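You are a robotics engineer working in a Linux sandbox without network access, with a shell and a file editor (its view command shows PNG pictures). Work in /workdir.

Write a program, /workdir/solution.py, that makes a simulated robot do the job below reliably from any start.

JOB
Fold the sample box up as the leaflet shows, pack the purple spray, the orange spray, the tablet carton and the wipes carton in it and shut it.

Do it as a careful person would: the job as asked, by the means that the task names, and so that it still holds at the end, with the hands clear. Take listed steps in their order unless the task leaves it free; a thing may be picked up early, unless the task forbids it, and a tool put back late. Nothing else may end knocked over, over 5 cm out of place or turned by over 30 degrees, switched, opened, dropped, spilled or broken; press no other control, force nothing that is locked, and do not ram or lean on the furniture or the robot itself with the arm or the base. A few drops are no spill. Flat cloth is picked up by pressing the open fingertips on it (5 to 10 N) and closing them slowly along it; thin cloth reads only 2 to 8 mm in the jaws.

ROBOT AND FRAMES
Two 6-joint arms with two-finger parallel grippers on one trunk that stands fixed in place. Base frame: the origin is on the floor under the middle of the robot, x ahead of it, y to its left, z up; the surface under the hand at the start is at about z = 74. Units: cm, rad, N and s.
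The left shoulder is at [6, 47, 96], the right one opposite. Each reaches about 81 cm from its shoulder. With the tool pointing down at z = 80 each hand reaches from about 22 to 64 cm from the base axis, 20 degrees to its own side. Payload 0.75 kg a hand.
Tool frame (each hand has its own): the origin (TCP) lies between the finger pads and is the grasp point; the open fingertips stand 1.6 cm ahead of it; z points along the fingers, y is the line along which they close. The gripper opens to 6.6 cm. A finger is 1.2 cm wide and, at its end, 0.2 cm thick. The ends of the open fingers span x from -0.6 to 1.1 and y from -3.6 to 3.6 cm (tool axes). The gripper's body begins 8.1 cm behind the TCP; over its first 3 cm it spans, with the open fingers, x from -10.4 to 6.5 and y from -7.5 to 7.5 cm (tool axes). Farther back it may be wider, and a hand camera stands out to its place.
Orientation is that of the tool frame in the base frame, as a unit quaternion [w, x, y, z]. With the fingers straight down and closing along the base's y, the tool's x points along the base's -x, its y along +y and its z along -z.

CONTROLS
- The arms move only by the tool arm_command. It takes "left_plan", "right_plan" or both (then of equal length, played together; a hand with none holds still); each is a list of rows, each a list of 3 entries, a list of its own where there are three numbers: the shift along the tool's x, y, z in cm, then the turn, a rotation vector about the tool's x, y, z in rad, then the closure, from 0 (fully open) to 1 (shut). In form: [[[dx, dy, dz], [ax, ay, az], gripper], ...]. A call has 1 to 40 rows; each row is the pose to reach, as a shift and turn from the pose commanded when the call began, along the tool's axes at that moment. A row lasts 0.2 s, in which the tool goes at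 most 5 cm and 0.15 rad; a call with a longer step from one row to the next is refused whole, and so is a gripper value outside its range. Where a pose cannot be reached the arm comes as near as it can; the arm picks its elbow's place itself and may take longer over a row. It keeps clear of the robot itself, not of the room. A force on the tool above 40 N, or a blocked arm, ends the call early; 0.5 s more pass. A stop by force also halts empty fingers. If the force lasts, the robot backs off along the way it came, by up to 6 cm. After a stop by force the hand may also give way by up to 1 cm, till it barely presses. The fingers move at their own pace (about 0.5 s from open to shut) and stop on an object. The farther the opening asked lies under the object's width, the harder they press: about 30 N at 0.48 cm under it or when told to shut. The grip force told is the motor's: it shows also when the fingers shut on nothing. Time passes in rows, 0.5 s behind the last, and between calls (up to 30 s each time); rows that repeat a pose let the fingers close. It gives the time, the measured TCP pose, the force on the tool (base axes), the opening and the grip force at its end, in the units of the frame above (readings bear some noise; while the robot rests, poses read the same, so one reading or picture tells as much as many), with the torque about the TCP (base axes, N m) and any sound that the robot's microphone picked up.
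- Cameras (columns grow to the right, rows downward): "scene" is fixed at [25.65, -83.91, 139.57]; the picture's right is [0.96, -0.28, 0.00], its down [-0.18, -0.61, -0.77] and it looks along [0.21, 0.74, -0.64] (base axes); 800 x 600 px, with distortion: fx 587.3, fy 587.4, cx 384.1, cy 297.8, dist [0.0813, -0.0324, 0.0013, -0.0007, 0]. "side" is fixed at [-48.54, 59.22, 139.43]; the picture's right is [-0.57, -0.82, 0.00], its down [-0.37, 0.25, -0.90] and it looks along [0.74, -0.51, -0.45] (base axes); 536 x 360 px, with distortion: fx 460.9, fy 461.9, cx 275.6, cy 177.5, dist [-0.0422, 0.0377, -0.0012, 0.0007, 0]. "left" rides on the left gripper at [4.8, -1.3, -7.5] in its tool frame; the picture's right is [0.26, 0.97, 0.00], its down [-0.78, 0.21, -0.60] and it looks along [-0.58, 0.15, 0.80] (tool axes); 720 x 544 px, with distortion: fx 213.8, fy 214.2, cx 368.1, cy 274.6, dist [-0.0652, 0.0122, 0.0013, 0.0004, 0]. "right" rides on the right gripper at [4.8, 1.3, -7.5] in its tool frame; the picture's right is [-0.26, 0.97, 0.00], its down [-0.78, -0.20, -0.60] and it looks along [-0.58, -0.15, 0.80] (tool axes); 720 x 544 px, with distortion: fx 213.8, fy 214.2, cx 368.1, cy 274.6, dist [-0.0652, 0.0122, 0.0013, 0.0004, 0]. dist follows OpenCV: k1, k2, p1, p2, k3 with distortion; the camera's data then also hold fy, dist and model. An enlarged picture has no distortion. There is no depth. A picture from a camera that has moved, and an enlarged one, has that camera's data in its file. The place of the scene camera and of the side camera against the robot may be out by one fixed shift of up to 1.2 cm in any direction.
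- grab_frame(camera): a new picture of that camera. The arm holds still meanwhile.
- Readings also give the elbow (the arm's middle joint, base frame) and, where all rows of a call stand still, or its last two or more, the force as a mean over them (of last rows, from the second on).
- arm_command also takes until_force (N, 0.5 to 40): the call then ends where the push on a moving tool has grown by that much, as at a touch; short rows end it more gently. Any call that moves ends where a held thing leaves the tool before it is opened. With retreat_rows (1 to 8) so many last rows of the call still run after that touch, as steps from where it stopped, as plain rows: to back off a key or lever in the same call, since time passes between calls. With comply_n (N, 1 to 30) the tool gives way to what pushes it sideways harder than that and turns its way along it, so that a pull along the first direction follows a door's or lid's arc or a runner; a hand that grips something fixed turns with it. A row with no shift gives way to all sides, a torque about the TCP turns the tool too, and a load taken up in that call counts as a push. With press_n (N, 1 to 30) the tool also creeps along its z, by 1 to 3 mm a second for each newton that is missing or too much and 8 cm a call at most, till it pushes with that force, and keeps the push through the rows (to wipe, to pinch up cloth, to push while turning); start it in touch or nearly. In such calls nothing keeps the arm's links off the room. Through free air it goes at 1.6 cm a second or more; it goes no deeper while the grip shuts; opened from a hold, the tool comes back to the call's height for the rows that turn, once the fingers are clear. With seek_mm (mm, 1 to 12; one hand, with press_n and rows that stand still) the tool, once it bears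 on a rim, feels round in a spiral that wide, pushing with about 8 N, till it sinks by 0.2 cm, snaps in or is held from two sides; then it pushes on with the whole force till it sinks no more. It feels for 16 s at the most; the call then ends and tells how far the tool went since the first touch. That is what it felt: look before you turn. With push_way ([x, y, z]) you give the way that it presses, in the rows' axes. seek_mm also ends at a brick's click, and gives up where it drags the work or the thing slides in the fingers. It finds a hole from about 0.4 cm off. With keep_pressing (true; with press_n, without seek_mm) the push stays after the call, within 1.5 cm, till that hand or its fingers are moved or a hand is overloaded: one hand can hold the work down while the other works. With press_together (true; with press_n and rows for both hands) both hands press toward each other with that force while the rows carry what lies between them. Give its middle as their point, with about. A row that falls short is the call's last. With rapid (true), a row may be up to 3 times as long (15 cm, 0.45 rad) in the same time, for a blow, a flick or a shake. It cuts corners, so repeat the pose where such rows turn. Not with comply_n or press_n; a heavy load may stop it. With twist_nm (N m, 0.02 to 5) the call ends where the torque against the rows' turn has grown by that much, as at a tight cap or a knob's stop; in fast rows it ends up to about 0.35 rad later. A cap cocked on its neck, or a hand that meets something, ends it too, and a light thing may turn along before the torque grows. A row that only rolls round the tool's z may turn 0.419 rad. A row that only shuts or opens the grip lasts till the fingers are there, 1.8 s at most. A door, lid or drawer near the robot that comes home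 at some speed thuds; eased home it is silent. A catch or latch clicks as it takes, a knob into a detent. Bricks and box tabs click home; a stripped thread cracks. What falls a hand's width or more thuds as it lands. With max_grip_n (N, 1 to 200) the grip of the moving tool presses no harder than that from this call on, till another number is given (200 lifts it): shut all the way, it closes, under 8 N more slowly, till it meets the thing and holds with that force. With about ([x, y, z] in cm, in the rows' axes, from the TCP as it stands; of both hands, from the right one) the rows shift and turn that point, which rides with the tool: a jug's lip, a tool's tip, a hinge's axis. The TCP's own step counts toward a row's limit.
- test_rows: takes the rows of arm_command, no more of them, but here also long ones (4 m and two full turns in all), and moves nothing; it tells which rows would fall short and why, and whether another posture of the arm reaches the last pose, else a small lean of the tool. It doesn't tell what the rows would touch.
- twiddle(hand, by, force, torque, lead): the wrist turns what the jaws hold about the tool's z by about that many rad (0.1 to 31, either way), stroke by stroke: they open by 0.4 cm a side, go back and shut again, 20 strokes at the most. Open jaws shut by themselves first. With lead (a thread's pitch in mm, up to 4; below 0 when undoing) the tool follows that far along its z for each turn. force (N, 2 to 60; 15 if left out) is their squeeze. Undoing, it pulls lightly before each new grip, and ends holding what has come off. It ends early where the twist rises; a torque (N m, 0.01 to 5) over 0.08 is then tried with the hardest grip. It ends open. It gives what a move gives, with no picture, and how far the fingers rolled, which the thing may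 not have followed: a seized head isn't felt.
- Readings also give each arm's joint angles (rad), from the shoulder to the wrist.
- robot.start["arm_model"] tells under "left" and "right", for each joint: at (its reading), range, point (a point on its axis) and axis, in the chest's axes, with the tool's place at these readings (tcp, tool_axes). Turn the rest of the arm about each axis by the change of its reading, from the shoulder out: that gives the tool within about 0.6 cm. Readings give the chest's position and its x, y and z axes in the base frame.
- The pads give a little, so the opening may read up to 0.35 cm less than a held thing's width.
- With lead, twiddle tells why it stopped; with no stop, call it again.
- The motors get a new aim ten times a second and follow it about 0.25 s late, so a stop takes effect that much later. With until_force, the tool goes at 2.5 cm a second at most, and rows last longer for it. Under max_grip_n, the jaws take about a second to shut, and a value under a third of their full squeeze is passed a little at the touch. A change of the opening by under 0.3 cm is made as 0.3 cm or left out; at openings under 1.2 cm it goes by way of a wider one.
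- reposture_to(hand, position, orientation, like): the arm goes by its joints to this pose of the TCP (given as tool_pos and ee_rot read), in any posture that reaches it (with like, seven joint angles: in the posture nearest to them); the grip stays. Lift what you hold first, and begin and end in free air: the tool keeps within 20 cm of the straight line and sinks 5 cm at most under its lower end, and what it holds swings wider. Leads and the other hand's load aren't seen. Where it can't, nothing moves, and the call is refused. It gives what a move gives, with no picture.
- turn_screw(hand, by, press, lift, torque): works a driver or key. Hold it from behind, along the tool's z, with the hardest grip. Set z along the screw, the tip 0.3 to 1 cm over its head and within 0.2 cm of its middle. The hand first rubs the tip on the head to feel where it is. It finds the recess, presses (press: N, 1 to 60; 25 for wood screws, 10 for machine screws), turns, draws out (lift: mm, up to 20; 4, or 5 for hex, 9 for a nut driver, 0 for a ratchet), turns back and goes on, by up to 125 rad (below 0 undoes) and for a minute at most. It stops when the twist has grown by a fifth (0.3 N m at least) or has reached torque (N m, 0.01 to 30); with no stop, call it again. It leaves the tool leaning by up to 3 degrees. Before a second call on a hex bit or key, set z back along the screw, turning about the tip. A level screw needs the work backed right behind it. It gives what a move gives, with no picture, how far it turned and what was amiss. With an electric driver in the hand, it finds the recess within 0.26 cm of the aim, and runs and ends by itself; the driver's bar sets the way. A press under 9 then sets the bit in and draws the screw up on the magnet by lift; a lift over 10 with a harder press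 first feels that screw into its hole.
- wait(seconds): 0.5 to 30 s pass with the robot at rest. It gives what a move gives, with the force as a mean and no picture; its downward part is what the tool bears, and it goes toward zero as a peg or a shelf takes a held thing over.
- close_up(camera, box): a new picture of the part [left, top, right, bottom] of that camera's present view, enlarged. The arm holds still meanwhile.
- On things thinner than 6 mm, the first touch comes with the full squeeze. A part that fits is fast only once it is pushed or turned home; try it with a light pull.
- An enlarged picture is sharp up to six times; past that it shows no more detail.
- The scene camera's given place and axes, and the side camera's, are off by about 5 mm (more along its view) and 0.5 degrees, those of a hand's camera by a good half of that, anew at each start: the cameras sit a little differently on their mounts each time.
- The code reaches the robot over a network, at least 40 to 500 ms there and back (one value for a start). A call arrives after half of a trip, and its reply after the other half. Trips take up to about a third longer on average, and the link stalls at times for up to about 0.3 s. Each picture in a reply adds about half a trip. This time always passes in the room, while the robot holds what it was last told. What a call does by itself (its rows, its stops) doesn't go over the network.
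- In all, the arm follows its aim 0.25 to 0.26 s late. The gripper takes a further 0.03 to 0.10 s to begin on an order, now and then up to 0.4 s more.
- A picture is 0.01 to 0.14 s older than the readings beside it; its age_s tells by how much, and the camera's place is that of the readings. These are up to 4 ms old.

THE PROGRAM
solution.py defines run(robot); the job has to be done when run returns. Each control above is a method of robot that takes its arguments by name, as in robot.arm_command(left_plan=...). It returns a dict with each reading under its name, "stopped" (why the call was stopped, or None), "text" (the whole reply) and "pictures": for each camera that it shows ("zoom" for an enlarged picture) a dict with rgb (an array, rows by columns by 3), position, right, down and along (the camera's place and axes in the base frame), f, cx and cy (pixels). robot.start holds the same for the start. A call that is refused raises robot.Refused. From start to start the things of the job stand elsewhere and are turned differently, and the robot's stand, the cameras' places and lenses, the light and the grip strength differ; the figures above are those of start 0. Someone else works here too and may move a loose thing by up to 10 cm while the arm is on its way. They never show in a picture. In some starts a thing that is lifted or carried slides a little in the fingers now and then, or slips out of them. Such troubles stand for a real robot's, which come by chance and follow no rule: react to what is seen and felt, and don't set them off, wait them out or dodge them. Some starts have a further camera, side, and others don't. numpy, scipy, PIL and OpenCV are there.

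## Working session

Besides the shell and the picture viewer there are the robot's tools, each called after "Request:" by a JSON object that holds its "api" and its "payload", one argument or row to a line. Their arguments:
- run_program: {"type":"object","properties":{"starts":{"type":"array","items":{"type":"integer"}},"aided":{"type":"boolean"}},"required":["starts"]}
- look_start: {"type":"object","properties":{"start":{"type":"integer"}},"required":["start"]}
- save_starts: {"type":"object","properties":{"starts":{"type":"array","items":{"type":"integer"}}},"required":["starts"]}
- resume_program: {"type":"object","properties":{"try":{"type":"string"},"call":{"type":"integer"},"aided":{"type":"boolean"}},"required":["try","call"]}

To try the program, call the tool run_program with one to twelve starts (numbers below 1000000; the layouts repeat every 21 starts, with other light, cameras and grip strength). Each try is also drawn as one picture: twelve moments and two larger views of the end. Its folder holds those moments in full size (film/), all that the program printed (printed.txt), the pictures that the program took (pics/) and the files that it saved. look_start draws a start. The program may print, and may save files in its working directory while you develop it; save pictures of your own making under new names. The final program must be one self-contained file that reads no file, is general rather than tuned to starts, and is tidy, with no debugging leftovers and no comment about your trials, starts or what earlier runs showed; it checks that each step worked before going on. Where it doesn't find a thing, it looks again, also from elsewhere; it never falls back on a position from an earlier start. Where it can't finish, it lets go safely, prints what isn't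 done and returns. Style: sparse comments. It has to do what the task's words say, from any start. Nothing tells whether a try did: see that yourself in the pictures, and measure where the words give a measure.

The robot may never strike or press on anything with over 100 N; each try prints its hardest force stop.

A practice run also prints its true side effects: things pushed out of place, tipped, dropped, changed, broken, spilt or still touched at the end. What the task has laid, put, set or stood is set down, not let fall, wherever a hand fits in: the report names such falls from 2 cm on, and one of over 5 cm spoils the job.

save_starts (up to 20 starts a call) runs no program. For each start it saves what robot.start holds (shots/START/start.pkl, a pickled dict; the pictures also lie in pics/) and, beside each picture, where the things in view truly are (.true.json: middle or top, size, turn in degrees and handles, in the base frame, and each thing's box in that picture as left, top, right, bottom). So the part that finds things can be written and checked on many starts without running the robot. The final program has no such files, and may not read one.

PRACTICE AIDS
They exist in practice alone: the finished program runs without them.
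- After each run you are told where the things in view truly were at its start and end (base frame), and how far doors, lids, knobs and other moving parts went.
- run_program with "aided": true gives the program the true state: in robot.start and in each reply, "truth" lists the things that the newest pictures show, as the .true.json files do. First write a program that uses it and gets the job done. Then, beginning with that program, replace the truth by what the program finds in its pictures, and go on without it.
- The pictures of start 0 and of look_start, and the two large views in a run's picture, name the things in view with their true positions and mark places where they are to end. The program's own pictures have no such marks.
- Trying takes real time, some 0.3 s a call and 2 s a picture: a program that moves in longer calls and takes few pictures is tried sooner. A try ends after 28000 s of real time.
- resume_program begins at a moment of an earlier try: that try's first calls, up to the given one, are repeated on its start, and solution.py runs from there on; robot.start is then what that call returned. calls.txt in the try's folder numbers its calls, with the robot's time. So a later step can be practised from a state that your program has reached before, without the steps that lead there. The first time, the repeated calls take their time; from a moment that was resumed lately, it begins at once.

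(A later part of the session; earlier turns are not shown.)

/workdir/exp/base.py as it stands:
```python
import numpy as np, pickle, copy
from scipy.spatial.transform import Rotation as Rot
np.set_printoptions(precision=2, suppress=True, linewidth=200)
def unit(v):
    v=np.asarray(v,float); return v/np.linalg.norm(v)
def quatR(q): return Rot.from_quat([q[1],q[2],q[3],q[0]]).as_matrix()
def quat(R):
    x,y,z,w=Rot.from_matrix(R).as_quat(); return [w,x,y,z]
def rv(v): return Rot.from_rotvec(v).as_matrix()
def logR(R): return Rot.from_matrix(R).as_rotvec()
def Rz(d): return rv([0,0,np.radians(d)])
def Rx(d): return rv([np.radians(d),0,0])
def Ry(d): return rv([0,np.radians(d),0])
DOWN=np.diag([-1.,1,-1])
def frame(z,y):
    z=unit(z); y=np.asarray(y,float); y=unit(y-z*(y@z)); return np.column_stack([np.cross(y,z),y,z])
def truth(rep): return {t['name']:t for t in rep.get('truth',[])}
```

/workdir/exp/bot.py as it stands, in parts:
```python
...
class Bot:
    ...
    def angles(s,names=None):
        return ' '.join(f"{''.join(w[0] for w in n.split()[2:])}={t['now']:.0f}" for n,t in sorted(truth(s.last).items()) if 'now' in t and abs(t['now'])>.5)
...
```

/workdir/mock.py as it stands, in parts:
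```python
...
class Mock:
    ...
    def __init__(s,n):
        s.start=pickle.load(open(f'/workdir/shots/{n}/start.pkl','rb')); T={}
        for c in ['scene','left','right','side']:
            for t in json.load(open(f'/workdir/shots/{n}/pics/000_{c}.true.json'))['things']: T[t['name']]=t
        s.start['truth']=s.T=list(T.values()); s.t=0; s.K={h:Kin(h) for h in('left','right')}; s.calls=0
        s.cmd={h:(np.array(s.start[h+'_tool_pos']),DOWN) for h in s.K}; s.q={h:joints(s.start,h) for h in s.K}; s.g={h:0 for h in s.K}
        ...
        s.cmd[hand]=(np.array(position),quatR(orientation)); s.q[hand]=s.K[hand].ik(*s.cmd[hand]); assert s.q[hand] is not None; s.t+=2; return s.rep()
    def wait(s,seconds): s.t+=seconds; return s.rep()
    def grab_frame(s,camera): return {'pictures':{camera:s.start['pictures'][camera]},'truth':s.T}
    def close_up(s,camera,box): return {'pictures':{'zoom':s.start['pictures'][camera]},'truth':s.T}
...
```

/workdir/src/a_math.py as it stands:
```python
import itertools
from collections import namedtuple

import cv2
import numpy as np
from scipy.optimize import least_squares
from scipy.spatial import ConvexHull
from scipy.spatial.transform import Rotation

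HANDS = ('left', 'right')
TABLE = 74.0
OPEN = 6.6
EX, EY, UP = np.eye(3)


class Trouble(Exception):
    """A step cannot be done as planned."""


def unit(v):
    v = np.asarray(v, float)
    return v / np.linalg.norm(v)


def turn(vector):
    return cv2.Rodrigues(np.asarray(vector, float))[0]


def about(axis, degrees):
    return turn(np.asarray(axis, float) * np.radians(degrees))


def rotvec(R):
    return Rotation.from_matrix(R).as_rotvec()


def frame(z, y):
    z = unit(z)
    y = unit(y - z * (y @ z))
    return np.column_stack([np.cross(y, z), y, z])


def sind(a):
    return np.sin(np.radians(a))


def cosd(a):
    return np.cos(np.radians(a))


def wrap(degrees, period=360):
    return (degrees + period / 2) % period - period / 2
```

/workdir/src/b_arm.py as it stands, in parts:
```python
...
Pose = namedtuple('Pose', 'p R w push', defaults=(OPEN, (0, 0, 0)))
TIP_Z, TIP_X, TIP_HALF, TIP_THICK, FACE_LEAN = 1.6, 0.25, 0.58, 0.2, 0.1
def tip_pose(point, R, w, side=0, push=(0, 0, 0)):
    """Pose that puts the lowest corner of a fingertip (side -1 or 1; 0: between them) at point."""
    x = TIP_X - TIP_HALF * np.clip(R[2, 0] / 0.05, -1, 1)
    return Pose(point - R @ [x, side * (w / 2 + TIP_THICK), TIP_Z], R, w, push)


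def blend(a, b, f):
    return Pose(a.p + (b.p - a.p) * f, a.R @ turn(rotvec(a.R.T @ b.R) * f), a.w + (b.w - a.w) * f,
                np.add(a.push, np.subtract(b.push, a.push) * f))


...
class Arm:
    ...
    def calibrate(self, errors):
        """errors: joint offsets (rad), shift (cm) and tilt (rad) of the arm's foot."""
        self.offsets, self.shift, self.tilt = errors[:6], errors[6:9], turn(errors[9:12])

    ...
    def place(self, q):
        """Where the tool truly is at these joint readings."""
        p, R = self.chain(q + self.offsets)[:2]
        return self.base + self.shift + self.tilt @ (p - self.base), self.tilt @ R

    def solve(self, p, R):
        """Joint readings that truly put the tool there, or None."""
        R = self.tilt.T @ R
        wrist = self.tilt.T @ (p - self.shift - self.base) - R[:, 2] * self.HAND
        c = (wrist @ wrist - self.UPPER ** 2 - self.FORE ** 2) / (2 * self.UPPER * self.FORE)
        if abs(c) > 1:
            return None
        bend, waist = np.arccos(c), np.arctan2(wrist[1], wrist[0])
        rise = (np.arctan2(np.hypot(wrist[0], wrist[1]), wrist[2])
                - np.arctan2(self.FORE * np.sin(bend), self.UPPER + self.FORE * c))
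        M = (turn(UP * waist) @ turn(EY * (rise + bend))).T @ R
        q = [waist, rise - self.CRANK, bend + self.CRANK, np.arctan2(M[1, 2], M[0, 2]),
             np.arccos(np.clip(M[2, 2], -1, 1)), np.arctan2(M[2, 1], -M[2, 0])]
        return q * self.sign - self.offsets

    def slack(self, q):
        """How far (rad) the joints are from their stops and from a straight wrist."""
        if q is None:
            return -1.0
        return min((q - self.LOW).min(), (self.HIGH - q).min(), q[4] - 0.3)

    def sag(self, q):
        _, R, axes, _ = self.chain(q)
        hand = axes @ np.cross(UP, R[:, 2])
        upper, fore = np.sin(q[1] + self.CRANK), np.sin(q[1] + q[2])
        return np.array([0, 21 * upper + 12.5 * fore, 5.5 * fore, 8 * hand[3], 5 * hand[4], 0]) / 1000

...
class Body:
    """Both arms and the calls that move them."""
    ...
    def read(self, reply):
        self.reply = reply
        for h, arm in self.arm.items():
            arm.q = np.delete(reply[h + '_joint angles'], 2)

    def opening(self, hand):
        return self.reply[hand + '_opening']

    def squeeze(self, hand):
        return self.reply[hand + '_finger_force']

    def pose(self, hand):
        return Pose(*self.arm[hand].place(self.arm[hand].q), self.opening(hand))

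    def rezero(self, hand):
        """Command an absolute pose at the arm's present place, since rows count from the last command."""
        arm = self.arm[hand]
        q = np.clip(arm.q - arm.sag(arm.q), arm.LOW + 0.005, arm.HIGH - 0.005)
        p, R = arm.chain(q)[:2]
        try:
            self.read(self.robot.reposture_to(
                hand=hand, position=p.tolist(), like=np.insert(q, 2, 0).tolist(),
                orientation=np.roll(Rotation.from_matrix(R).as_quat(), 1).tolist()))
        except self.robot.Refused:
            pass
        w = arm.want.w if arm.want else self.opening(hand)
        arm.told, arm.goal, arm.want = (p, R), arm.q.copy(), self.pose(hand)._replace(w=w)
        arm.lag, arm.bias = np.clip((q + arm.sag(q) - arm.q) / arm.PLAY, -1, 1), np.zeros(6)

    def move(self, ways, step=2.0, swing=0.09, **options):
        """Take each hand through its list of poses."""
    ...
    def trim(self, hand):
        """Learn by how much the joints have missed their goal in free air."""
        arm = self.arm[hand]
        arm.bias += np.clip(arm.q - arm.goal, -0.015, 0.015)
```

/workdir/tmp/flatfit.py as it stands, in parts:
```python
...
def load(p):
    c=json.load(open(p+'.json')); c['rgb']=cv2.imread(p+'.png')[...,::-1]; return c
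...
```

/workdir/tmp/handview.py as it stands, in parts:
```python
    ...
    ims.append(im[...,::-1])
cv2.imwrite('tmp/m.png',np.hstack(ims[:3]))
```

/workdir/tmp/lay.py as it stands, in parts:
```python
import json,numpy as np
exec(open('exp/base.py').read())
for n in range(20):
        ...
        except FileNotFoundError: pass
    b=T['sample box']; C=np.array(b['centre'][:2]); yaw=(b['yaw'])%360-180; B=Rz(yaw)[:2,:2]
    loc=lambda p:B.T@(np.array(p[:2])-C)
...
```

```bash
cd /workdir && python3 - <<'EOF'
s=open('src/b_arm.py').read()
a=s.index('    def solve(self, p, R):'); b=s.index('    def sag(self, q):')
s=s[:a]+'''    def solve(self, p, R):
        """Joint readings that truly put the tool there (nan out of reach); takes stacks of poses."""
        R = self.tilt.T @ R
        x, y, z = np.moveaxis((p - self.shift - self.base) @ self.tilt - R[..., 2] * self.HAND, -1, 0)
        c = (x * x + y * y + z * z - self.UPPER ** 2 - self.FORE ** 2) / (2 * self.UPPER * self.FORE)
        bend, waist = np.arccos(np.where(np.abs(c) <= 1, c, np.nan)), np.arctan2(y, x)
        rise = np.arctan2(np.hypot(x, y), z) - np.arctan2(self.FORE * np.sin(bend), self.UPPER + self.FORE * c)
        cw, sw, cf, sf = np.cos(waist), np.sin(waist), np.cos(rise + bend), np.sin(rise + bend)
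        forearm = np.stack([cw * cf, sw * cf, -sf, -sw, cw, 0 * cw, cw * sf, sw * sf, cf], -1)
        M = forearm.reshape(x.shape + (3, 3)) @ R
        q = [waist, rise - self.CRANK, bend + self.CRANK, np.arctan2(M[..., 1, 2], M[..., 0, 2]),
             np.arccos(np.clip(M[..., 2, 2], -1, 1)), np.arctan2(M[..., 2, 1], -M[..., 2, 0])]
        return np.stack(q, -1) * self.sign - self.offsets

    def slack(self, q):
        """How far (rad) the joints are from their stops and from a straight wrist."""
        room = np.minimum(np.minimum(q - self.LOW, self.HIGH - q).min(-1), q[..., 4] - 0.3)
        return np.nan_to_num(room, nan=-1.0)

'''+s[b:]
open('src/b_arm.py','w').write(s)
EOF
cat > src/c_box.py <<'EOF'
# ---------------------------------------------------------------- the box and the hand as shapes

CARD = 0.3
Panel = namedtuple('Panel', 'parent hinge out outline')


def box_panels():
    """The blank, laid flat: +y is the front, -y the lid; '+' names the side at +x."""
    def whole(half):
        return half + [(-x, y) for x, y in half[::-1]]

    spec = {
        'floor': (None, (0, 0), (0, 0), whole([(9.65, -8.15), (9.65, 8.15)])),
        'front': ('floor', (0, 8.15), (0, 1), whole([(9.7, 8.15), (9.7, 12.95)])),
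        'rim': ('front', (0, 12.95), (0, 1), whole([(9.35, 12.95), (9.3, 13.64)])),
        'inner': ('rim', (0, 13.64), (0, 1), whole([(9.3, 13.64), (9.0, 18.2), (6.9, 18.2), (6.8, 18.48),
                                                    (3.8, 18.48), (3.67, 18.2)])),
        'back': ('floor', (0, -8.15), (0, -1), whole([(9.7, -8.15), (9.7, -12.98)])),
        'lid': ('back', (0, -12.98), (0, -1), whole([(9.18, -12.98), (9.18, -28.3)])),
        'flap': ('lid', (0, -28.3), (0, -1), whole([(8.65, -28.3), (7.5, -32.25)])),
    }
    paired = {
        'side': ('floor', (9.65, 0), (1, 0), [(9.65, -7.83), (14.42, -7.83), (14.42, 7.83), (9.65, 7.83)]),
        'fore ear': ('side', (12, 7.83), (0, 1), [(9.9, 7.83), (14.2, 7.83), (14.2, 11.7), (13.2, 13.72), (9.9, 13.72)]),
        'rear ear': ('side', (12, -7.83), (0, -1),
                     [(9.9, -7.83), (14.2, -7.83), (14.2, -11.45), (13.2, -13.4), (9.9, -13.4)]),
        'wing': ('lid', (9.18, -22), (1, 0), [(9.18, -13.0), (11.5, -15.3), (13.1, -18), (13.1, -26.1), (9.18, -27.6)]),
    }
    for name, (parent, hinge, out, outline) in paired.items():
        for mark, m in (('+', (1, 1)), ('-', (-1, 1))):
            spec[name + mark] = (parent + mark * (parent == 'side'), np.multiply(hinge, m), np.multiply(out, m),
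                                 np.multiply(outline, m))
    panels = {}
    for name, (parent, hinge, out, outline) in spec.items():
        outline = np.array(outline, float)
        if cv2.contourArea(outline.astype('f4'), True) < 0:
            outline = outline[::-1]
        panels[name] = Panel(parent, np.array([*hinge, CARD / 2]), np.array([*out, 0.0]),
                             np.column_stack([outline, np.full(len(outline), CARD / 2)]))
    return panels


def panel_points(panel):
    corners = panel.outline
    points = [np.linspace(a, b, int(np.linalg.norm(b - a) / 0.5) + 1, endpoint=False)
              for a, b in zip(corners, np.roll(corners, -1, 0))]
    low, high = corners.min(0), corners.max(0)
    inside = [(x, y, CARD / 2) for x in np.arange(low[0] + 1, high[0], 1.2) for y in np.arange(low[1] + 1, high[1], 1.2)
              if cv2.pointPolygonTest(corners[:, :2].astype('f4'), (x, y), False) > 0]
    return np.vstack(points + [np.reshape(inside, (-1, 3))])


PANELS = box_panels()
PANEL_POINTS = {name: panel_points(panel) for name, panel in PANELS.items()}
CREASES = [name for name in PANELS if name != 'floor']


def panel_frames(angles):
    """For each panel (R, t) from the flat blank into the box's frame."""
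    frames = {'floor': (np.eye(3), np.zeros(3))}
    for name in CREASES:
        panel = PANELS[name]
        R, t = frames[panel.parent]
        fold = about(np.cross(panel.out, UP), angles[name])
        frames[name] = (R @ fold, R @ (panel.hinge - fold @ panel.hinge) + t)
    return frames


class Box:
    """Where the box stands and how far each crease is folded (degrees)."""

    def __init__(self, x, y, yaw, angles=None):
        self.x, self.y, self.yaw = x, y, yaw
        self.angles = dict(angles or dict.fromkeys(CREASES, 0.0))

    @property
    def origin(self):
        return np.array([self.x, self.y, TABLE])

    @property
    def R(self):
        return about(UP, self.yaw)

    def world(self, points):
        return np.asarray(points) @ self.R.T + self.origin

    def local(self, points):
        return (np.asarray(points) - self.origin) @ self.R

    def poses(self, poses):
        R = self.R
        return [Pose(R @ a.p + self.origin, R @ a.R, a.w, R @ a.push) for a in poses]

    def folded(self, change):
        return Box(self.x, self.y, self.yaw, {**self.angles, **change})

    def points(self, names=PANELS):
        frames = panel_frames(self.angles)
        return np.vstack([PANEL_POINTS[n] @ frames[n][0].T + frames[n][1] for n in names])

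    def at(self, name, flat):
        R, t = panel_frames(self.angles)[name]
        return np.asarray(flat) @ R.T + t


def block(xs, ys, zs):
    return np.array(list(itertools.product(xs, ys, zs)), float)


FINGER = np.vstack([block((TIP_X - TIP_HALF, TIP_X + TIP_HALF), (0, TIP_THICK), (TIP_Z,)),
                    block((-2.6, 2.4), (0.55, 2.45), (-3.8,)), block((-2.95, 2.85), (0.7, 2.7), (-5.3,)),
                    block((-2.0, 2.0), (0.9, 2.8), (-7.8,))])
HOUSING = [block((-1.9, 1.9), (-7.6, 7.6), (-7.7, -10.3)), block((-3.4, 3.4), (-7.6, 7.6), (-9.8, -10.3)),
           block((1.8, 6.5), (-2.7, 2.7), (-7.3, -9.9)), block((-4.2, 3.2), (-3.6, 3.6), (-9.0, -23.0)),
           np.vstack([block((-10.2,), (-2.4, 2.4), (-9.8,)), block((-11.4,), (-2.4, 2.4), (-12.2,)),
                      block((-7.4, -4.0), (-2.4, 2.4), (-14.2,)), block((-4.0,), (-2.4, 2.4), (-11.5,))])]
FINGER_FACES = ConvexHull(FINGER).equations
HOUSING_FACES = [ConvexHull(part).equations for part in HOUSING]
HOUSING_POINTS = np.vstack(HOUSING)


def finger_corners(w):
    one = FINGER + [0, w / 2, 0]
    return np.vstack([one, one * [1, -1, 1]])


def finger_gap(pose, points):
    """About how far the nearest of the points is from the fingers (below 0: inside)."""
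    local = (points - pose.p) @ pose.R
    local[:, 1] = np.abs(local[:, 1]) - pose.w / 2
    return (local @ FINGER_FACES[:, :3].T + FINGER_FACES[:, 3]).max(1).min(initial=99)


def housing_gap(pose, points):
    local = (points - pose.p) @ pose.R
    local = local[(local[:, 2] < -2) & (np.abs(local[:, :2]) < 16).all(1)]
    return min((local @ faces[:, :3].T + faces[:, 3]).max(1).min(initial=99) for faces in HOUSING_FACES)


EOF
cat > tmp/tops.py <<'EOF'
import sys,json,numpy as np,cv2
exec(open('exp/base.py').read())
ims=[]
for n in range(20):
    T={t['name']:t for t in json.load(open(f'shots/{n}/pics/000_scene.true.json'))['things']}
    b=T['sample box']; C=np.array([*b['centre'][:2],74]); B=Rz(b['yaw']-180)
    c=json.load(open(f'shots/{n}/pics/000_scene.json')); im=cv2.imread(f'shots/{n}/pics/000_scene.png'); s=3.6
    U,V=np.meshgrid(np.arange(-40,45,1/s),np.arange(50,-55,-1/s)); P=np.stack([U,V,0*U],-1)@B.T+C
    v=P-c['position']; x=(v@c['right'])/(v@c['along']); y=(v@c['down'])/(v@c['along']); r2=x*x+y*y; k=1+c['dist'][0]*r2+c['dist'][1]*r2*r2
    o=cv2.remap(im,(c['cx']+c['f']*x*k).astype('f4'),(c['cy']+c['f']*y*k).astype('f4'),1); o=(255*np.clip(o/np.percentile(o,97),0,1)**.7).astype('u1')
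    px=lambda X,Y:(int((X+40)*s),int((50-Y)*s))
    cv2.rectangle(o,px(-14.4,18.5),px(14.4,-32.25),(0,0,255),1); cv2.rectangle(o,px(-19.4,23.5),px(19.4,-37.25),(255,0,0),1); cv2.putText(o,str(n),(5,20),0,.7,(0,255,255),2)
    ims.append(o)
ims+=[0*o]
cv2.imwrite('tmp/m.png',np.vstack([np.hstack(ims[i:i+7]) for i in(0,7,14)]))
EOF
python3 tmp/tops.py
```

```text
(no output)
```

View /workdir/tmp/m.png

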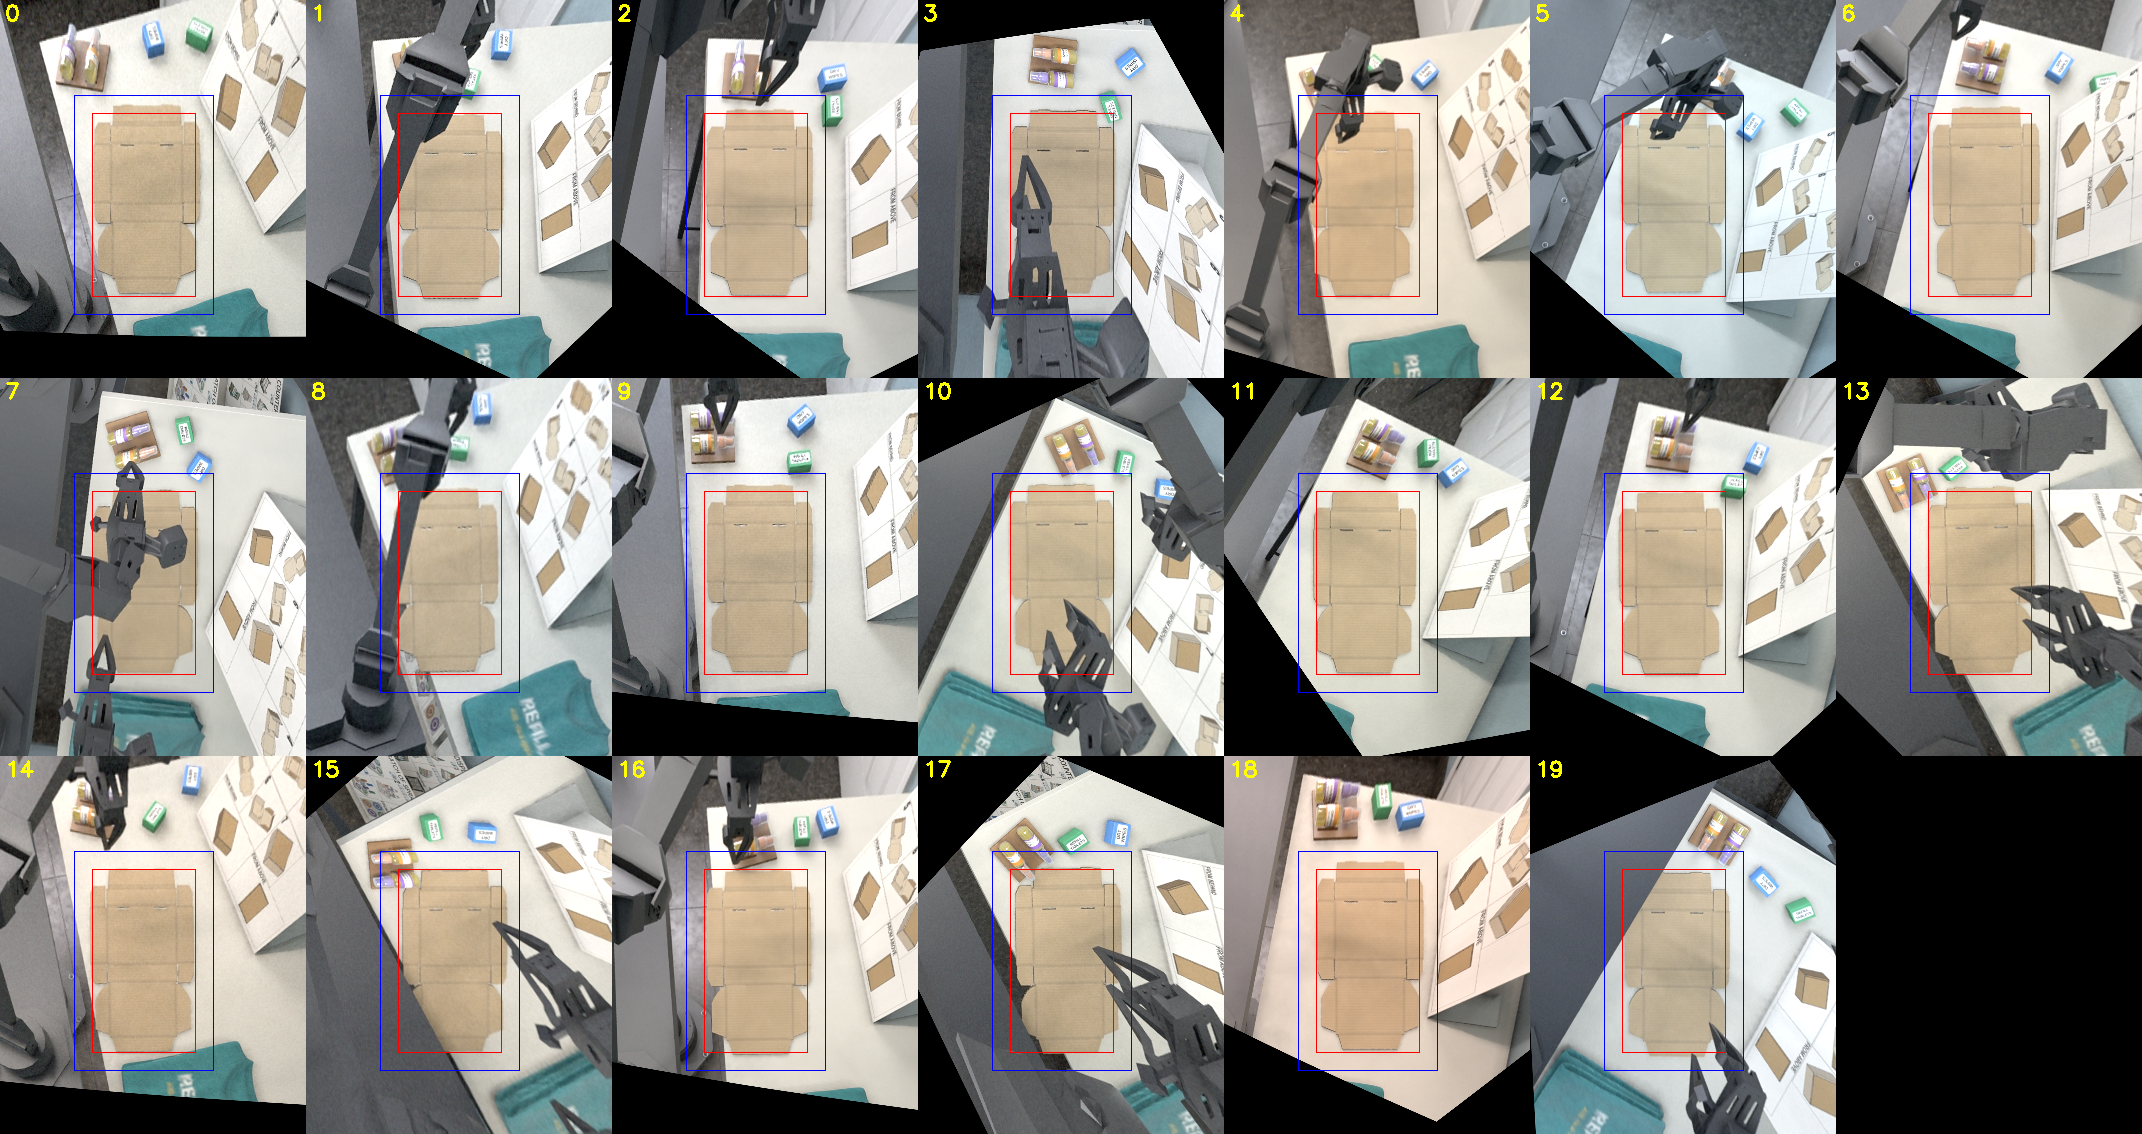

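```bash
cd /workdir && cat > src/f_plan.py <<'EOF'
# ---------------------------------------------------------------- choosing and reaching a way to work

Option = namedtuple('Option', 'cost poses folds touches pin args')
PLATFORM_X, PLATFORM_TOP = 16.5, 86.5
LEANS = (0, 12, -12, 24, -24, 34, -34, 42, -42)


def hand_corners(pose):
    return np.vstack([finger_corners(pose.w), HOUSING_POINTS]) @ pose.R.T + pose.p


def shifted(pose, by):
    return pose._replace(p=pose.p + by, push=(0, 0, 0))


def lifted(pose, height):
    """The pose raised till no part of the hand is lower than height."""
    return shifted(pose, UP * max(0.0, height - hand_corners(pose)[:, 2].min()))


class Planner:
    """Picks the hand, its lean and, if need be, a better place for the box; takes the hands there."""

    def __init__(self, body):
        self.body = body
        self.box = self.home = None
        self.things = np.zeros((0, 3))

    def clear_height(self):
        return max(self.box.points()[:, 2].max(), 4.0) + 2.5

    def hover(self, pose):
        return lifted(pose, self.clear_height())

    def clears_box(self, option):
        others = [n for n in PANELS if n not in option.touches]
        steps = list(zip(option.poses, option.folds))
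        for pose, folds in (steps[0], steps[-1]):
            steps += [(blend(pose, self.hover(pose), f), folds) for f in (0.25, 0.5, 0.75)]
        for pose, folds in steps:
            box = self.box.folded(folds)
            raised = box.points(others)
            if (housing_gap(pose, box.points()) < 0.8 or finger_gap(pose, raised[raised[:, 2] > 0.5]) < 0.3
                    or (HOUSING_POINTS @ pose.R[2]).min() + pose.p[2] < 1.3):
                return False
        return True

    def clears_room(self, poses):
        for pose in poses:
            corners = hand_corners(pose)
            beyond = self.home.local(corners)
            if ((corners[:, 0] < PLATFORM_X) & (corners[:, 2] < PLATFORM_TOP)).any():
                return False
            if (beyond[:, 0] > 16.0 + 0.4 * beyond[:, 2]).any():
                return False
            if len(self.things) and min(housing_gap(pose, self.things), finger_gap(pose, self.things)) < 0.5:
                return False
        return True

    def strain(self, hand, poses, shifts):
        """For each shift of the poses, how near the arm comes to its limits (inf: beyond them)."""
        arm = self.body.arm[hand]
        p = np.array([a.p for a in poses]) + shifts[:, None]
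        q = arm.solve(p, np.broadcast_to([a.R for a in poses], p.shape + (3,)))
        slack = arm.slack(q).min(1)
        smooth = (np.abs(np.diff(q, axis=1)) < 2.0).all((1, 2))
        return np.where((slack > 0.06) & smooth, (np.maximum(0.3 - slack, 0) * 8) ** 2, np.inf)

    def places(self):
        """Shifts of the box that keep it on ground that it has covered or toward the robot."""
        points = self.box.world(self.box.points()[::3])
        shifts = [np.zeros(3)]
        for x, y in itertools.product(range(-8, 9), range(-10, 11, 2)):
            shift = self.home.R @ [x, y, 0]
            there = self.home.local(points + shift)
            centre = self.box.origin + shift
            if (np.hypot(x, y) > 1.5 and there[:, 0].max() < 15.0 and -33.5 < there[:, 1].min()
                    and there[:, 1].max() < 18.6 and centre[0] > self.home.x - 8 and centre[0] > 33):
                if not len(self.things) or np.linalg.norm(
                        (points + shift)[:, None, :2] - self.things[::4, :2], axis=2).min() > 1.2:
                    shifts.append(shift)
        return np.array(shifts)

    def choose(self, options, hands=HANDS, may_shift=True):
        """The best (hand, option, shift of the box)."""
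        shifts = self.places() if may_shift else np.zeros((1, 3))
        toll = np.where(shifts.any(1), 1.5 + 0.15 * np.linalg.norm(shifts, axis=1), 0)
        table_edge = self.home.world(PANELS['floor'].outline)[:, 0].min()
        ranked, placed = [], []
        for i, option in enumerate(options):
            placed.append(self.box.poses([self.hover(option.poses[0]), *option.poses, self.hover(option.poses[-1])]))
            borne = self.box.world(option.pin)[0] + shifts[:, 0] > table_edge
            for hand in hands:
                cost = np.where(borne, option.cost + toll + self.strain(hand, placed[i], shifts), np.inf)
                ranked += [(cost[k], i, hand, k) for k in np.flatnonzero(np.isfinite(cost))]
        fits = {}
        for _, i, hand, k in sorted(ranked):
            if i not in fits:
                fits[i] = self.clears_box(options[i])
            if fits[i] and self.clears_room([shifted(a, shifts[k]) for a in placed[i]]):
                return hand, options[i], shifts[k]
        raise Trouble('no hand can get there')

    def go(self, hand, poses, **options):
        """Move through poses that are given in the box's frame."""
        self.body.move({hand: self.box.poses(poses)}, **options)

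    def travel(self, hand, goal):
        """Go to a pose in free air by the joints, keeping over the box."""
        arm = self.body.arm[hand]
        self.body.rezero(hand)
        height = TABLE + (self.clear_height() if self.box else 15.0) - 0.3
        start = lifted(arm.want, height)
        a, b = arm.solve(start.p, start.R), arm.solve(goal.p, goal.R)
        if min(arm.slack(a), arm.slack(b)) < 0:
            raise Trouble(f'the {hand} arm cannot get over the box')
        steps = np.linspace(0, 1, int(np.abs(b - a).max() / 0.12) + 2)[1:]
        way = [lifted(Pose(*arm.place(a + (b - a) * f), start.w + (goal.w - start.w) * f), height) for f in steps[:-1]]
        self.body.move({hand: [start, *way, goal]}, step=4.0, swing=0.13)

    def park(self, hand):
        arm = self.body.arm[hand]
        goal = Pose(np.array([27.0, 36.0 * arm.side, 98.0]), frame(-UP, EY))
        if np.linalg.norm(self.body.pose(hand).p - goal.p) > 3:
            self.travel(hand, goal)

    def come_over(self, hand, pose):
        """Bring the hand over a pose that is given in the box's frame, the other one out of the way."""
        self.park(HANDS[hand == 'left'])
        self.travel(hand, self.box.poses([self.hover(pose)])[0])


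EOF
cat > src/g_fold.py <<'EOF'
# ---------------------------------------------------------------- folding

PIN_FORCE, FOLD_GRIP, MOST_TILT = 22.0, 22.0, 46.0


class Stroke:
    """One finger pins the panel beside a crease; the other takes the flap's edge and the hand rolls over the pin.

    Worked out across the crease: s runs outward from it, h up from the table.
    """

    def __init__(self, box, creases, along, lean, side, rise):
        self.creases, self.lean, self.side = creases, lean, side
        panel = PANELS[creases[0]]
        self.out = panel.out
        self.axis = np.cross(self.out, UP)
        self.foot = panel.hinge * [1, 1, 0] + self.axis * along
        self.start = {c: box.angles[c] for c in creases}
        self.edge = self.outermost(box)
        self.pin = np.array([max(self.edge[0] + 0.45 - OPEN - TIP_THICK, -3.5), CARD])
        self.level = -np.degrees(CARD / OPEN)
        self.rise = rise

    def outermost(self, box):
        """The flap's point that the outer finger meets, with all that the flap carries."""
        carried = [self.creases[0]] + ['rim', 'inner'] * (self.creases[0] == 'front') + self.creases[1:]
        frames, found = panel_frames(box.angles), []
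        for name in carried:
            R, t = frames[name]
            near = PANEL_POINTS[name][np.abs((PANEL_POINTS[name] - self.foot) @ self.axis) < 0.8]
            found += [(near + UP * face) @ R.T + t - self.foot for face in (-CARD / 2, CARD / 2)]
        found = np.vstack(found) @ np.column_stack([self.out, UP])
        return found[np.argmax(found @ [1, -0.05])]

    def pose(self, tilt, w, force=0.0, height=0.0):
        R = about(self.axis, tilt) @ about(self.out, self.lean) @ frame(-UP, self.out * self.side)
        point = self.foot + self.out * self.pin[0] + UP * (self.pin[1] + height)
        return tip_pose(point, R, w, -self.side, -UP * force)

    def reach(self, edge, tilt):
        """How far the edge is from the pin along the jaws and up the finger."""
        s, h = edge - self.pin
        return s * cosd(tilt) + h * sind(tilt), h * cosd(tilt) - s * sind(tilt)

    def width(self, edge, tilt):
        across, up = self.reach(edge, tilt)
        return across - TIP_THICK - FACE_LEAN * max(up, 0)

    def course(self):
        """(fold gained, tilt, opening) as the edge sticks to the finger, as far as the hand may tilt."""
        depth = self.reach(self.edge, self.level)[1]
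        s, h = self.edge - [0, CARD / 2]
        course, tilt = [], self.level
        for gain in np.linspace(0, self.rise, int(self.rise / 2) + 2):
            edge = np.array([s * cosd(gain) - h * sind(gain), s * sind(gain) + h * cosd(gain) + CARD / 2])
            span = edge - self.pin
            sticking = np.degrees(np.arctan2(span[1], span[0]) - np.arcsin(min(depth / np.hypot(*span), 1)))
            steep = np.degrees(np.arctan2(h, s)) + gain
            tilt = max(tilt, sticking, steep - 78 if gain else tilt)
            if tilt > MOST_TILT and steep - MOST_TILT < 60:
                break
            course.append((gain, min(tilt, MOST_TILT), self.width(edge, min(tilt, MOST_TILT))))
        return course

    def folds(self, gain):
        return {c: self.start[c] + max(gain, 0) / len(self.creases) for c in self.creases}

    def leave(self, tilt):
        free = self.pose(tilt, OPEN, height=0.3)
        return [free, shifted(free, -4.5 * free.R[:, 2])]

    def option(self, cost):
        course = self.course()
        keys = [course[len(course) // 2], course[-1]]
        poses = [self.pose(self.level, OPEN)] + [self.pose(tilt, w) for _, tilt, w in keys] + self.leave(keys[1][1])
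        gains = [0] + [k[0] for k in keys] + [keys[1][0] - 22] * 2
        touches = self.creases + ['rim', 'inner'] * (self.creases[0] == 'front')
        return Option(cost, poses, [self.folds(g) for g in gains], touches, self.foot + self.out * self.pin[0], self)


class Folder:
    def __init__(self, planner, eyes):
        self.plan, self.eyes, self.body = planner, eyes, planner.body
        self.spring = 22.0

    def prepare(self, make_options, hands=HANDS):
        """Choose how to work, move the box if that helps, come over the place and look once more."""
        for _ in range(4):
            hand, option, shift = self.plan.choose(make_options(), hands)
            if shift.any():
                self.drag(shift)
                continue
            before = self.plan.box
            self.plan.come_over(hand, option.poses[0])
            self.eyes.look(hand)
            if np.linalg.norm(self.plan.box.origin - before.origin) < 1.0:
                return hand, option.args
        raise Trouble('the box does not stay where it is put')

    def come_down(self, hand, pose, stop=0.8):
        near = shifted(pose, UP * stop)
        self.plan.go(hand, [self.plan.hover(pose), near])
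        self.body.trim(hand)

    def drag(self, shift):
        by = shift @ self.plan.box.R
        options = []
        for yaw, lean in itertools.product(range(0, 360, 45), LEANS):
            R = about(UP, yaw) @ about(EY, lean) @ frame(-UP, EY)
            pose = tip_pose(UP * CARD, R, 5.0)
            options.append(Option((lean / 30) ** 2, [pose], [{}], [], UP * 0, pose))
        for option in options:
            option.poses.append(shifted(option.poses[0], by))
            option.folds.append({})
        options = [o for o in options if self.plan.clears_box(o._replace(poses=o.poses[:1], folds=[{}]))]
        hand, option, _ = self.plan.choose(options, may_shift=False, moves_along=True)
        start, end = option.poses
        self.plan.come_over(hand, start)
        self.eyes.look(hand)
        self.come_down(hand, start)
        press = -UP * 10
        self.plan.go(hand, [start, start._replace(push=press), end._replace(push=press), end, self.plan.hover(end)], step=1.0)
        self.plan.box = Box(*(self.plan.box.origin + shift)[:2], self.plan.box.yaw, self.plan.box.angles)
        self.eyes.look(hand)

    def stroke(self, creases, spots, goal):
        """Roll a flap toward the angle goal, as far as one stroke goes; returns how far it was bent."""
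        def make(along, lean, side):
            now = sum(self.plan.box.angles[c] for c in creases)
            return Stroke(self.plan.box, creases, along, lean, side, max(goal - now, 2.0))

        def options():
            return [make(along, lean, side).option(0.1 * rank + (lean / 30) ** 2)
                    for rank, along in enumerate(spots) for lean in LEANS for side in (1, -1)]

        hand, chosen = self.prepare(options)
        stroke = make((chosen.foot - PANELS[creases[0]].hinge) @ chosen.axis, chosen.lean, chosen.side)
        level = stroke.level
        self.come_down(hand, stroke.pose(level, OPEN))
        self.plan.go(hand, [stroke.pose(level, OPEN), stroke.pose(level, OPEN, PIN_FORCE)], step=0.5)
        held = stroke.pose(level, OPEN, PIN_FORCE)
        expected = stroke.width(stroke.edge, level)
        self.plan.go(hand, [stroke.pose(level, expected, PIN_FORCE)._replace(w=max(expected - 1.0, 0))], max_grip_n=8)
        met = self.body.opening(hand)
        course = stroke.course()
        rows = [stroke.pose(tilt, w, PIN_FORCE)._replace(w=max(min(w, met) - min(0.15 + 0.06 * gain, 0.5), 0))
                for gain, tilt, w in course]
        self.plan.go(hand, rows, max_grip_n=FOLD_GRIP)
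        gain, tilt, w = course[-1]
        self.eyes.note(f'{creases} {hand} lean {stroke.lean} exp {expected:.2f} met {met:.2f} end w {w:.2f} op {self.body.opening(hand)} N {self.body.squeeze(hand)} tilt {tilt:.0f} planned {sum(stroke.start.values())+gain:.0f}', creases)
        away = stroke.leave(tilt)
        self.plan.go(hand, [stroke.pose(tilt, w, 5), *away, self.plan.hover(away[-1])])
        self.plan.box = self.plan.box.folded(stroke.folds(gain - self.spring))
        self.eyes.look(hand)
        return sum(stroke.start.values()) + gain

    def raise_flap(self, creases, spots, low, high):
        """Stroke till the flap rests between low and high degrees."""
        extra = self.spring
        for _ in range(7):
            if sum(self.plan.box.angles[c] for c in creases) >= low:
                return
            goal = (low + high) / 2 + extra
            bent = self.stroke(creases, spots, goal)
            rest = sum(self.plan.box.angles[c] for c in creases)
            self.eyes.note('   rest', creases)
            if bent > goal - 3 and rest > low - 15:
                extra = bent - rest
        raise Trouble(f'the {creases[0]} does not stay up')


EOF
cat > exp/truth_eyes.py <<'EOF'
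TRUE = {'front': 'front wall', 'rim': 'wall top', 'inner': 'inner wall', 'back': 'back wall', 'lid': 'lid', 'flap': 'lid flap'}
for m, sd in (('+', 'left'), ('-', 'right')):
    TRUE.update({'side' + m: sd + ' side', 'fore ear' + m: sd + ' front ear', 'rear ear' + m: sd + ' back ear', 'wing' + m: sd + ' lid wing'})
CAL9 = {'left': [-0.05, 0.49, 0.16, 0.06, -1.98, 0.02, -0.47, 0.07, 0.56, -0.36, 0.15, 0], 'right': [0.91, -0.19, -0.02, -2.82, -1.13, -1.08, -0.27, 0.09, 0.14, 0.11, 0.48, 0.04]}
np.set_printoptions(precision=2, suppress=True, linewidth=200)
def true_box(reply, old=None):
    T = {t['name']: t for t in reply.get('truth', [])}
    ang = dict(old.angles) if old else dict.fromkeys(CREASES, 0.)
    for k, n in TRUE.items():
        if 'sample box ' + n in T: ang[k] = T['sample box ' + n]['now']
    if 'sample box' not in T: return Box(old.x, old.y, old.yaw, ang)
    b = T['sample box']
    return Box(*b['centre'][:2], wrap(b['yaw'] - 180), ang)
def brief(box, names=None):
    return f'({box.x:.1f},{box.y:.1f},{box.yaw:.0f}) ' + ' '.join(f'{k}={v:.0f}' for k, v in box.angles.items() if (k in names if names else abs(v) > 1))
class TruthEyes:
    def __init__(self, plan):
        self.plan, self.body, self.robot = plan, plan.body, plan.body.robot
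        for h in HANDS: self.body.arm[h].calibrate(np.array(CAL9[h]) * ([np.pi / 180] * 6 + [1] * 3 + [np.pi / 180] * 3))
        plan.home = Box(38.3, -8.9, -4)
        plan.box = true_box(self.robot.start, Box(38.3, -8.9, -4, globals().get('ANGLES')))
    def look(self, hand):
        self.plan.box = true_box(self.robot.grab_frame(camera=hand), self.plan.box)
    def zoom(self, p=(0, 0, 2), half=70, cam='scene'):
        c = self.robot.start['pictures'].get(cam) or self.robot.grab_frame(camera=cam)['pictures'][cam]; v = self.plan.box.world(p) - c['position']
        u, w = c['cx'] + c['f'] * (v @ c['right']) / (v @ c['along']), c['cy'] + c['f'] * (v @ c['down']) / (v @ c['along'])
        self.plan.box = true_box(self.robot.close_up(camera=cam, box=[int(u - half), int(w - half * .75), int(u + half), int(w + half * .75)]), self.plan.box)
    def note(self, text, names=None):
        print(text, '|', brief(true_box(self.body.reply, self.plan.box), names))
EOF
python3 - <<'EOF'
s=open('src/f_plan.py').read()
s=s.replace("def choose(self, options, hands=HANDS, may_shift=True):","def choose(self, options, hands=HANDS, may_shift=True, moves_along=False):")
s=s.replace("fits[i] = self.clears_box(options[i])","fits[i] = moves_along or self.clears_box(options[i])")
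open('src/f_plan.py','w').write(s)
s=open('mock.py').read()
s=s.replace("    def wait(s","    def test_rows(s,**k): return {'text':'ok'}\n    def wait(s")
s=s.replace("s.start['truth']=s.T=list(T.values())","s.start['truth']=list(T.values()); s.T=[]")
open('mock.py','w').write(s)
EOF
cat > exp/m1.py <<'EOF'
def run(robot):
    body = Body(robot); plan = Planner(body); eyes = TruthEyes(plan); f = Folder(plan, eyes)
    for m in '+-':
        f.raise_flap(['side' + m], (0, 3, -3, 5.5, -5.5), 86, 90)
    eyes.zoom()
EOF
cat > b.sh <<'EOF'
#!/bin/bash
cd /workdir; cat src/a_math.py src/b_arm.py src/c_box.py src/f_plan.py src/g_fold.py exp/truth_eyes.py "$@" > solution.py
EOF
chmod +x b.sh; ./b.sh exp/m1.py; time python3 mock.py 9
```

```text
['side+'] right lean 0 exp 6.16 met 5.16 end w 5.44 op 4.657072880433127 N 0 tilt 44 planned 61 | (38.3,-8.9,-4) side+=0
   rest | (38.3,-8.9,-4) side+=39
['side+'] right lean 0 exp 5.72 met 4.72 end w 2.85 op 2.3513707224045453 N 0 tilt 35 planned 110 | (38.3,-8.9,-4) side+=39
   rest | (38.3,-8.9,-4) side+=88
['side-'] right lean 0 exp 6.16 met 5.16 end w 5.44 op 4.657072880433127 N 0 tilt 44 planned 61 | (38.3,-8.9,-4) side-=0
   rest | (38.3,-8.9,-4) side-=39
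['side-'] right lean 0 exp 5.72 met 4.72 end w 2.85 op 2.3513707224045453 N 0 tilt 35 planned 110 | (38.3,-8.9,-4) side-=39
   rest | (38.3,-8.9,-4) side-=88
mock ok 107.00000000000003 32
real	0m1.601s
user	0m1.641s
sys	0m0.060s
```

Request:
{"api": "run_program", "payload": {
  "starts": [9],
  "aided": true
}}

```text
start 9: the program crashed; ended at 12 s after 11 calls; force stops 1, the hardest at 40 N; side effects: none; picture: runs/019_start9/film.png
truly, at the start (base frame, cm): sample box middle [38.3, -8.9, 74.1], turned 176.0 degrees; purple spray middle [27.6, 26.2, 76.1], turned -92.0 degrees; sample box inside top [38.3, -9.1, 74.3], turned 176.0 degrees; orange spray middle [27.4, 19.8, 76.1], turned -92.0 degrees; tablet carton middle [50.3, 14.1, 75.1], turned 4.0 degrees; wipes carton middle [51.7, 25.2, 75.0], turned 37.0 degrees; bottle rest middle [27.4, 23.0, 74.6], turned -92.0 degrees; sample box right side middle [26.3, -8.1, 74.1], turned to 0.0 degrees (shut 90.0, open 0.0); sample box right front ear middle [27.0, 2.6, 74.1], turned to -0.0 degrees (shut 90.0, open 0.0); sample box inner wall middle [39.4, 7.0, 74.1], turned to 0.0 degrees (shut 90.0, open 0.0); sample box right back ear middle [25.6, -18.6, 74.1], turned to 0.0 degrees (shut 90.0, open 0.0); sample box front wall middle [39.0, 1.6, 74.1], turned to -0.0 degrees (shut 90.0, open 0.0); sample box wall top middle [39.2, 4.4, 74.1], turned to -0.0 degrees (shut 90.0, open 0.0); sample box back wall middle [37.6, -19.5, 74.1], turned to -0.0 degrees (shut 90.0, open 0.0); sample box left side middle [50.3, -9.7, 74.1], turned to 0.0 degrees (shut 90.0, open 0.0); sample box right lid wing middle [25.9, -29.1, 74.1], turned to 0.0 degrees (shut 90.0, open 0.0)
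truly, at the end (base frame, cm): sample box middle [38.3, -8.9, 74.1], turned 176.0 degrees; purple spray middle [27.6, 26.2, 76.1], turned -92.0 degrees; sample box inside top [38.3, -9.1, 74.3], turned 176.0 degrees; orange spray middle [27.4, 19.8, 76.1], turned -92.0 degrees; tablet carton middle [50.3, 14.1, 75.1], turned 4.0 degrees; wipes carton middle [51.7, 25.2, 75.0], turned 37.0 degrees; sample box left back ear middle [49.6, -20.2, 74.2], turned to 0.0 degrees (shut 90.0, open 0.0); sample box left side middle [50.3, -9.7, 74.2], turned to 0.0 degrees (shut 90.0, open 0.0); sample box back wall middle [37.6, -19.5, 74.2], turned to 0.0 degrees (shut 90.0, open 0.0); sample box left lid wing middle [47.9, -30.6, 74.2], turned to 0.0 degrees (shut 90.0, open 0.0); sample box left front ear middle [51.0, 1.0, 74.2], turned to -0.0 degrees (shut 90.0, open 0.0); sample box lid middle [36.9, -29.5, 74.2], turned to -0.0 degrees (shut 90.0, open 0.0); sample box front wall middle [39.0, 1.6, 74.2], turned to -0.0 degrees (shut 90.0, open 0.0); sample box wall top middle [39.2, 4.4, 74.2], turned to -0.0 degrees (shut 90.0, open 0.0); sample box right back ear middle [25.6, -18.6, 74.2], turned to 0.0 degrees (shut 90.0, open 0.0); sample box right side middle [26.3, -8.1, 74.2], turned to -0.0 degrees (shut 90.0, open 0.0)
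truly, parts that move: sample box right side turns from 90 (shut) to 0 (open) degrees: 0 at the start, 0 to 0 on the way, -0 at the end; sample box right front ear turns from 90 (shut) to 0 (open) degrees: -0 at the start, -0 to -0 on the way, -0 at the end; sample box inner wall turns from 90 (shut) to 0 (open) degrees: 0 at the start, 0 to 0 on the way, 0 at the end; sample box right back ear turns from 90 (shut) to 0 (open) degrees: 0 at the start, 0 to 0 on the way, 0 at the end; sample box front wall turns from 90 (shut) to 0 (open) degrees: -0 at the start, -0 to -0 on the way, -0 at the end; sample box wall top turns from 90 (shut) to 0 (open) degrees: -0 at the start, -0 to -0 on the way, -0 at the end; sample box back wall turns from 90 (shut) to 0 (open) degrees: -0 at the start, -0 to -0 on the way, 0 at the end; sample box left side turns from 90 (shut) to 0 (open) degrees: 0 at the start, 0 to 0 on the way, 0 at the end
Traceback (most recent call last):
  File "solution.py", line 712, in run
    f.raise_flap(['side' + m], (0, 3, -3, 5.5, -5.5), 86, 90)
    ~~~~~~~~~~~~^^^^^^^^^^^^^^^^^^^^^^^^^^^^^^^^^^^^^^^^^^^^^
  File "solution.py", line 672, in raise_flap
    bent = self.stroke(creases, spots, goal)
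  File "solution.py", line 648, in stroke
    self.plan.go(hand, [stroke.pose(level, OPEN), stroke.pose(level, OPEN, PIN_FORCE)], step=0.5)
    ~~~~~~~~~~~~^^^^^^^^^^^^^^^^^^^^^^^^^^^^^^^^^^^^^^^^^^^^^^^^^^^^^^^^^^^^^^^^^^^^^^^^^^^^^^^^^
  File "solution.py", line 482, in go
    self.body.move({hand: self.box.poses(poses)}, **options)
    ~~~~~~~~~~~~~~^^^^^^^^^^^^^^^^^^^^^^^^^^^^^^^^^^^^^^^^^^
  File "solution.py", line 208, in move
    self.send({h: aims[h][i:i + 40] for h in ways}, options)
    ~~~~~~~~~^^^^^^^^^^^^^^^^^^^^^^^^^^^^^^^^^^^^^^^^^^^^^^^
  File "solution.py", line 228, in send
    raise Trouble(f"a move was stopped: {self.reply['stopped']}")
<run_path>.Trouble: a move was stopped: stopped in row 6 (right hand): the force on the tool passed its limit at 40 N (the readings are from after the stop); the commanded pose is now the measured one
```

```bash
cd /workdir && ls runs/*/*.pkl; cat tmp/fit4.py; cat runs/019_start9/calls.txt; cat exp/e2.py
```

```text
runs/003_start0/log.pkl
runs/004_start1/id.pkl
runs/004_start2/id.pkl
runs/004_start4/id.pkl
runs/005_start16/log.pkl
runs/007_start16/cal.pkl
runs/009_start9/f3.pkl
runs/009_start9/f5.pkl
runs/018_start9/hand.pkl
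exec(open('exp/base.py').read()); exec(open('exp/kin.py').read())
for s in [1,2,4]:
  L=pickle.load(open(f'runs/004_start{s}/id.pkl','rb'))
  for h in ['left','right']:
    k=Kin(h); E=[];Tq=[];G=[]
    for l in L:
        qc,q,F,T=l[h]; J=k.jac(q); p,R,ax,pt=k.chain(q)
        E.append(q-qc); Tq.append(J[:3].T@F/100+J[3:].T@T); G.append([1,np.sin(q[1]+k.OFF),np.sin(q[1]+q[2]),*(ax@np.cross(R[:,2],[0,0,-1]))])
    E,Tq,G=map(np.array,(E,Tq,G)); o=[]
    for j in range(6):
        A=np.column_stack([Tq[:,j],G[:,:3],G[:,3+j]]); x=np.linalg.lstsq(A,E[:,j],rcond=None)[0]; o.append(f'K{1/x[0]:.0f} r{(A@x-E[:,j]).std()*1000:.1f}/{E[:,j].std()*1000:.1f} t{Tq[:,j].std():.2f}')
    print(s,h,*o,sep=' | ')
1 1.0 s reposture_to
2 1.1 s test_rows
3 3.0 s arm_command
4 3.8 s reposture_to
5 3.9 s test_rows
6 8.1 s arm_command
7 8.2 s grab_frame
8 8.4 s test_rows
9 9.8 s arm_command
10 9.9 s test_rows
11 12.0 s arm_command
def quat(R):
    x,y,z,w=Rot.from_matrix(R).as_quat(); return [w,x,y,z]
def run(robot):
    b=Bot(robot); rng=np.random.default_rng(0); K={h:Kin(h) for h in b.cmd}
    Q={}
    for h,p in (('left',[35,32,100]),('right',[35,-32,100])):
        b.last=robot.reposture_to(hand=h,position=p,orientation=quat(DOWN)); b.cmd[h]=[np.array(p,float),DOWN,0.]
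        b.show(h); Q[h]=K[h].ik(*b.cmd[h][:2])
    out=[]
    for i in range(60):
        way={}
        for h in Q:
            while True:
                amp=0.35 if i%4==0 else (0.1 if i%4==1 else 0.03)
                q=Q[h]+rng.uniform(-1,1,6)*amp*np.array([.5,1,1,1.3,1.3,1.5]); p,R=K[h].fk(q)
                if 86<p[2]<106 and 22<p[0]<52 and 12<p[1]*K[h].side<42 and R[2,2]<-.55 and q[2]>.5 and .4<q[4]<2 and abs(q[3])<1.3: break
            n=7 if i%4==0 else 3
            way[h]=[K[h].fk(Q[h]+(q-Q[h])*k/n) for k in range(1,n+1)]; Q[h]=q
        b.go(step=4.9,turn=.148,**way)
        out.append({h:(Q[h].copy(),joints(b.last,h),b.last[h+'_force'],b.last[h+'_ft_torque']) for h in Q})
        if i%10==9:
            b.last=robot.wait(seconds=3); print([((joints(b.last,h)-out[-1][h][1])*1000).round() for h in Q])
    pickle.dump(out,open('id.pkl','wb'))
```

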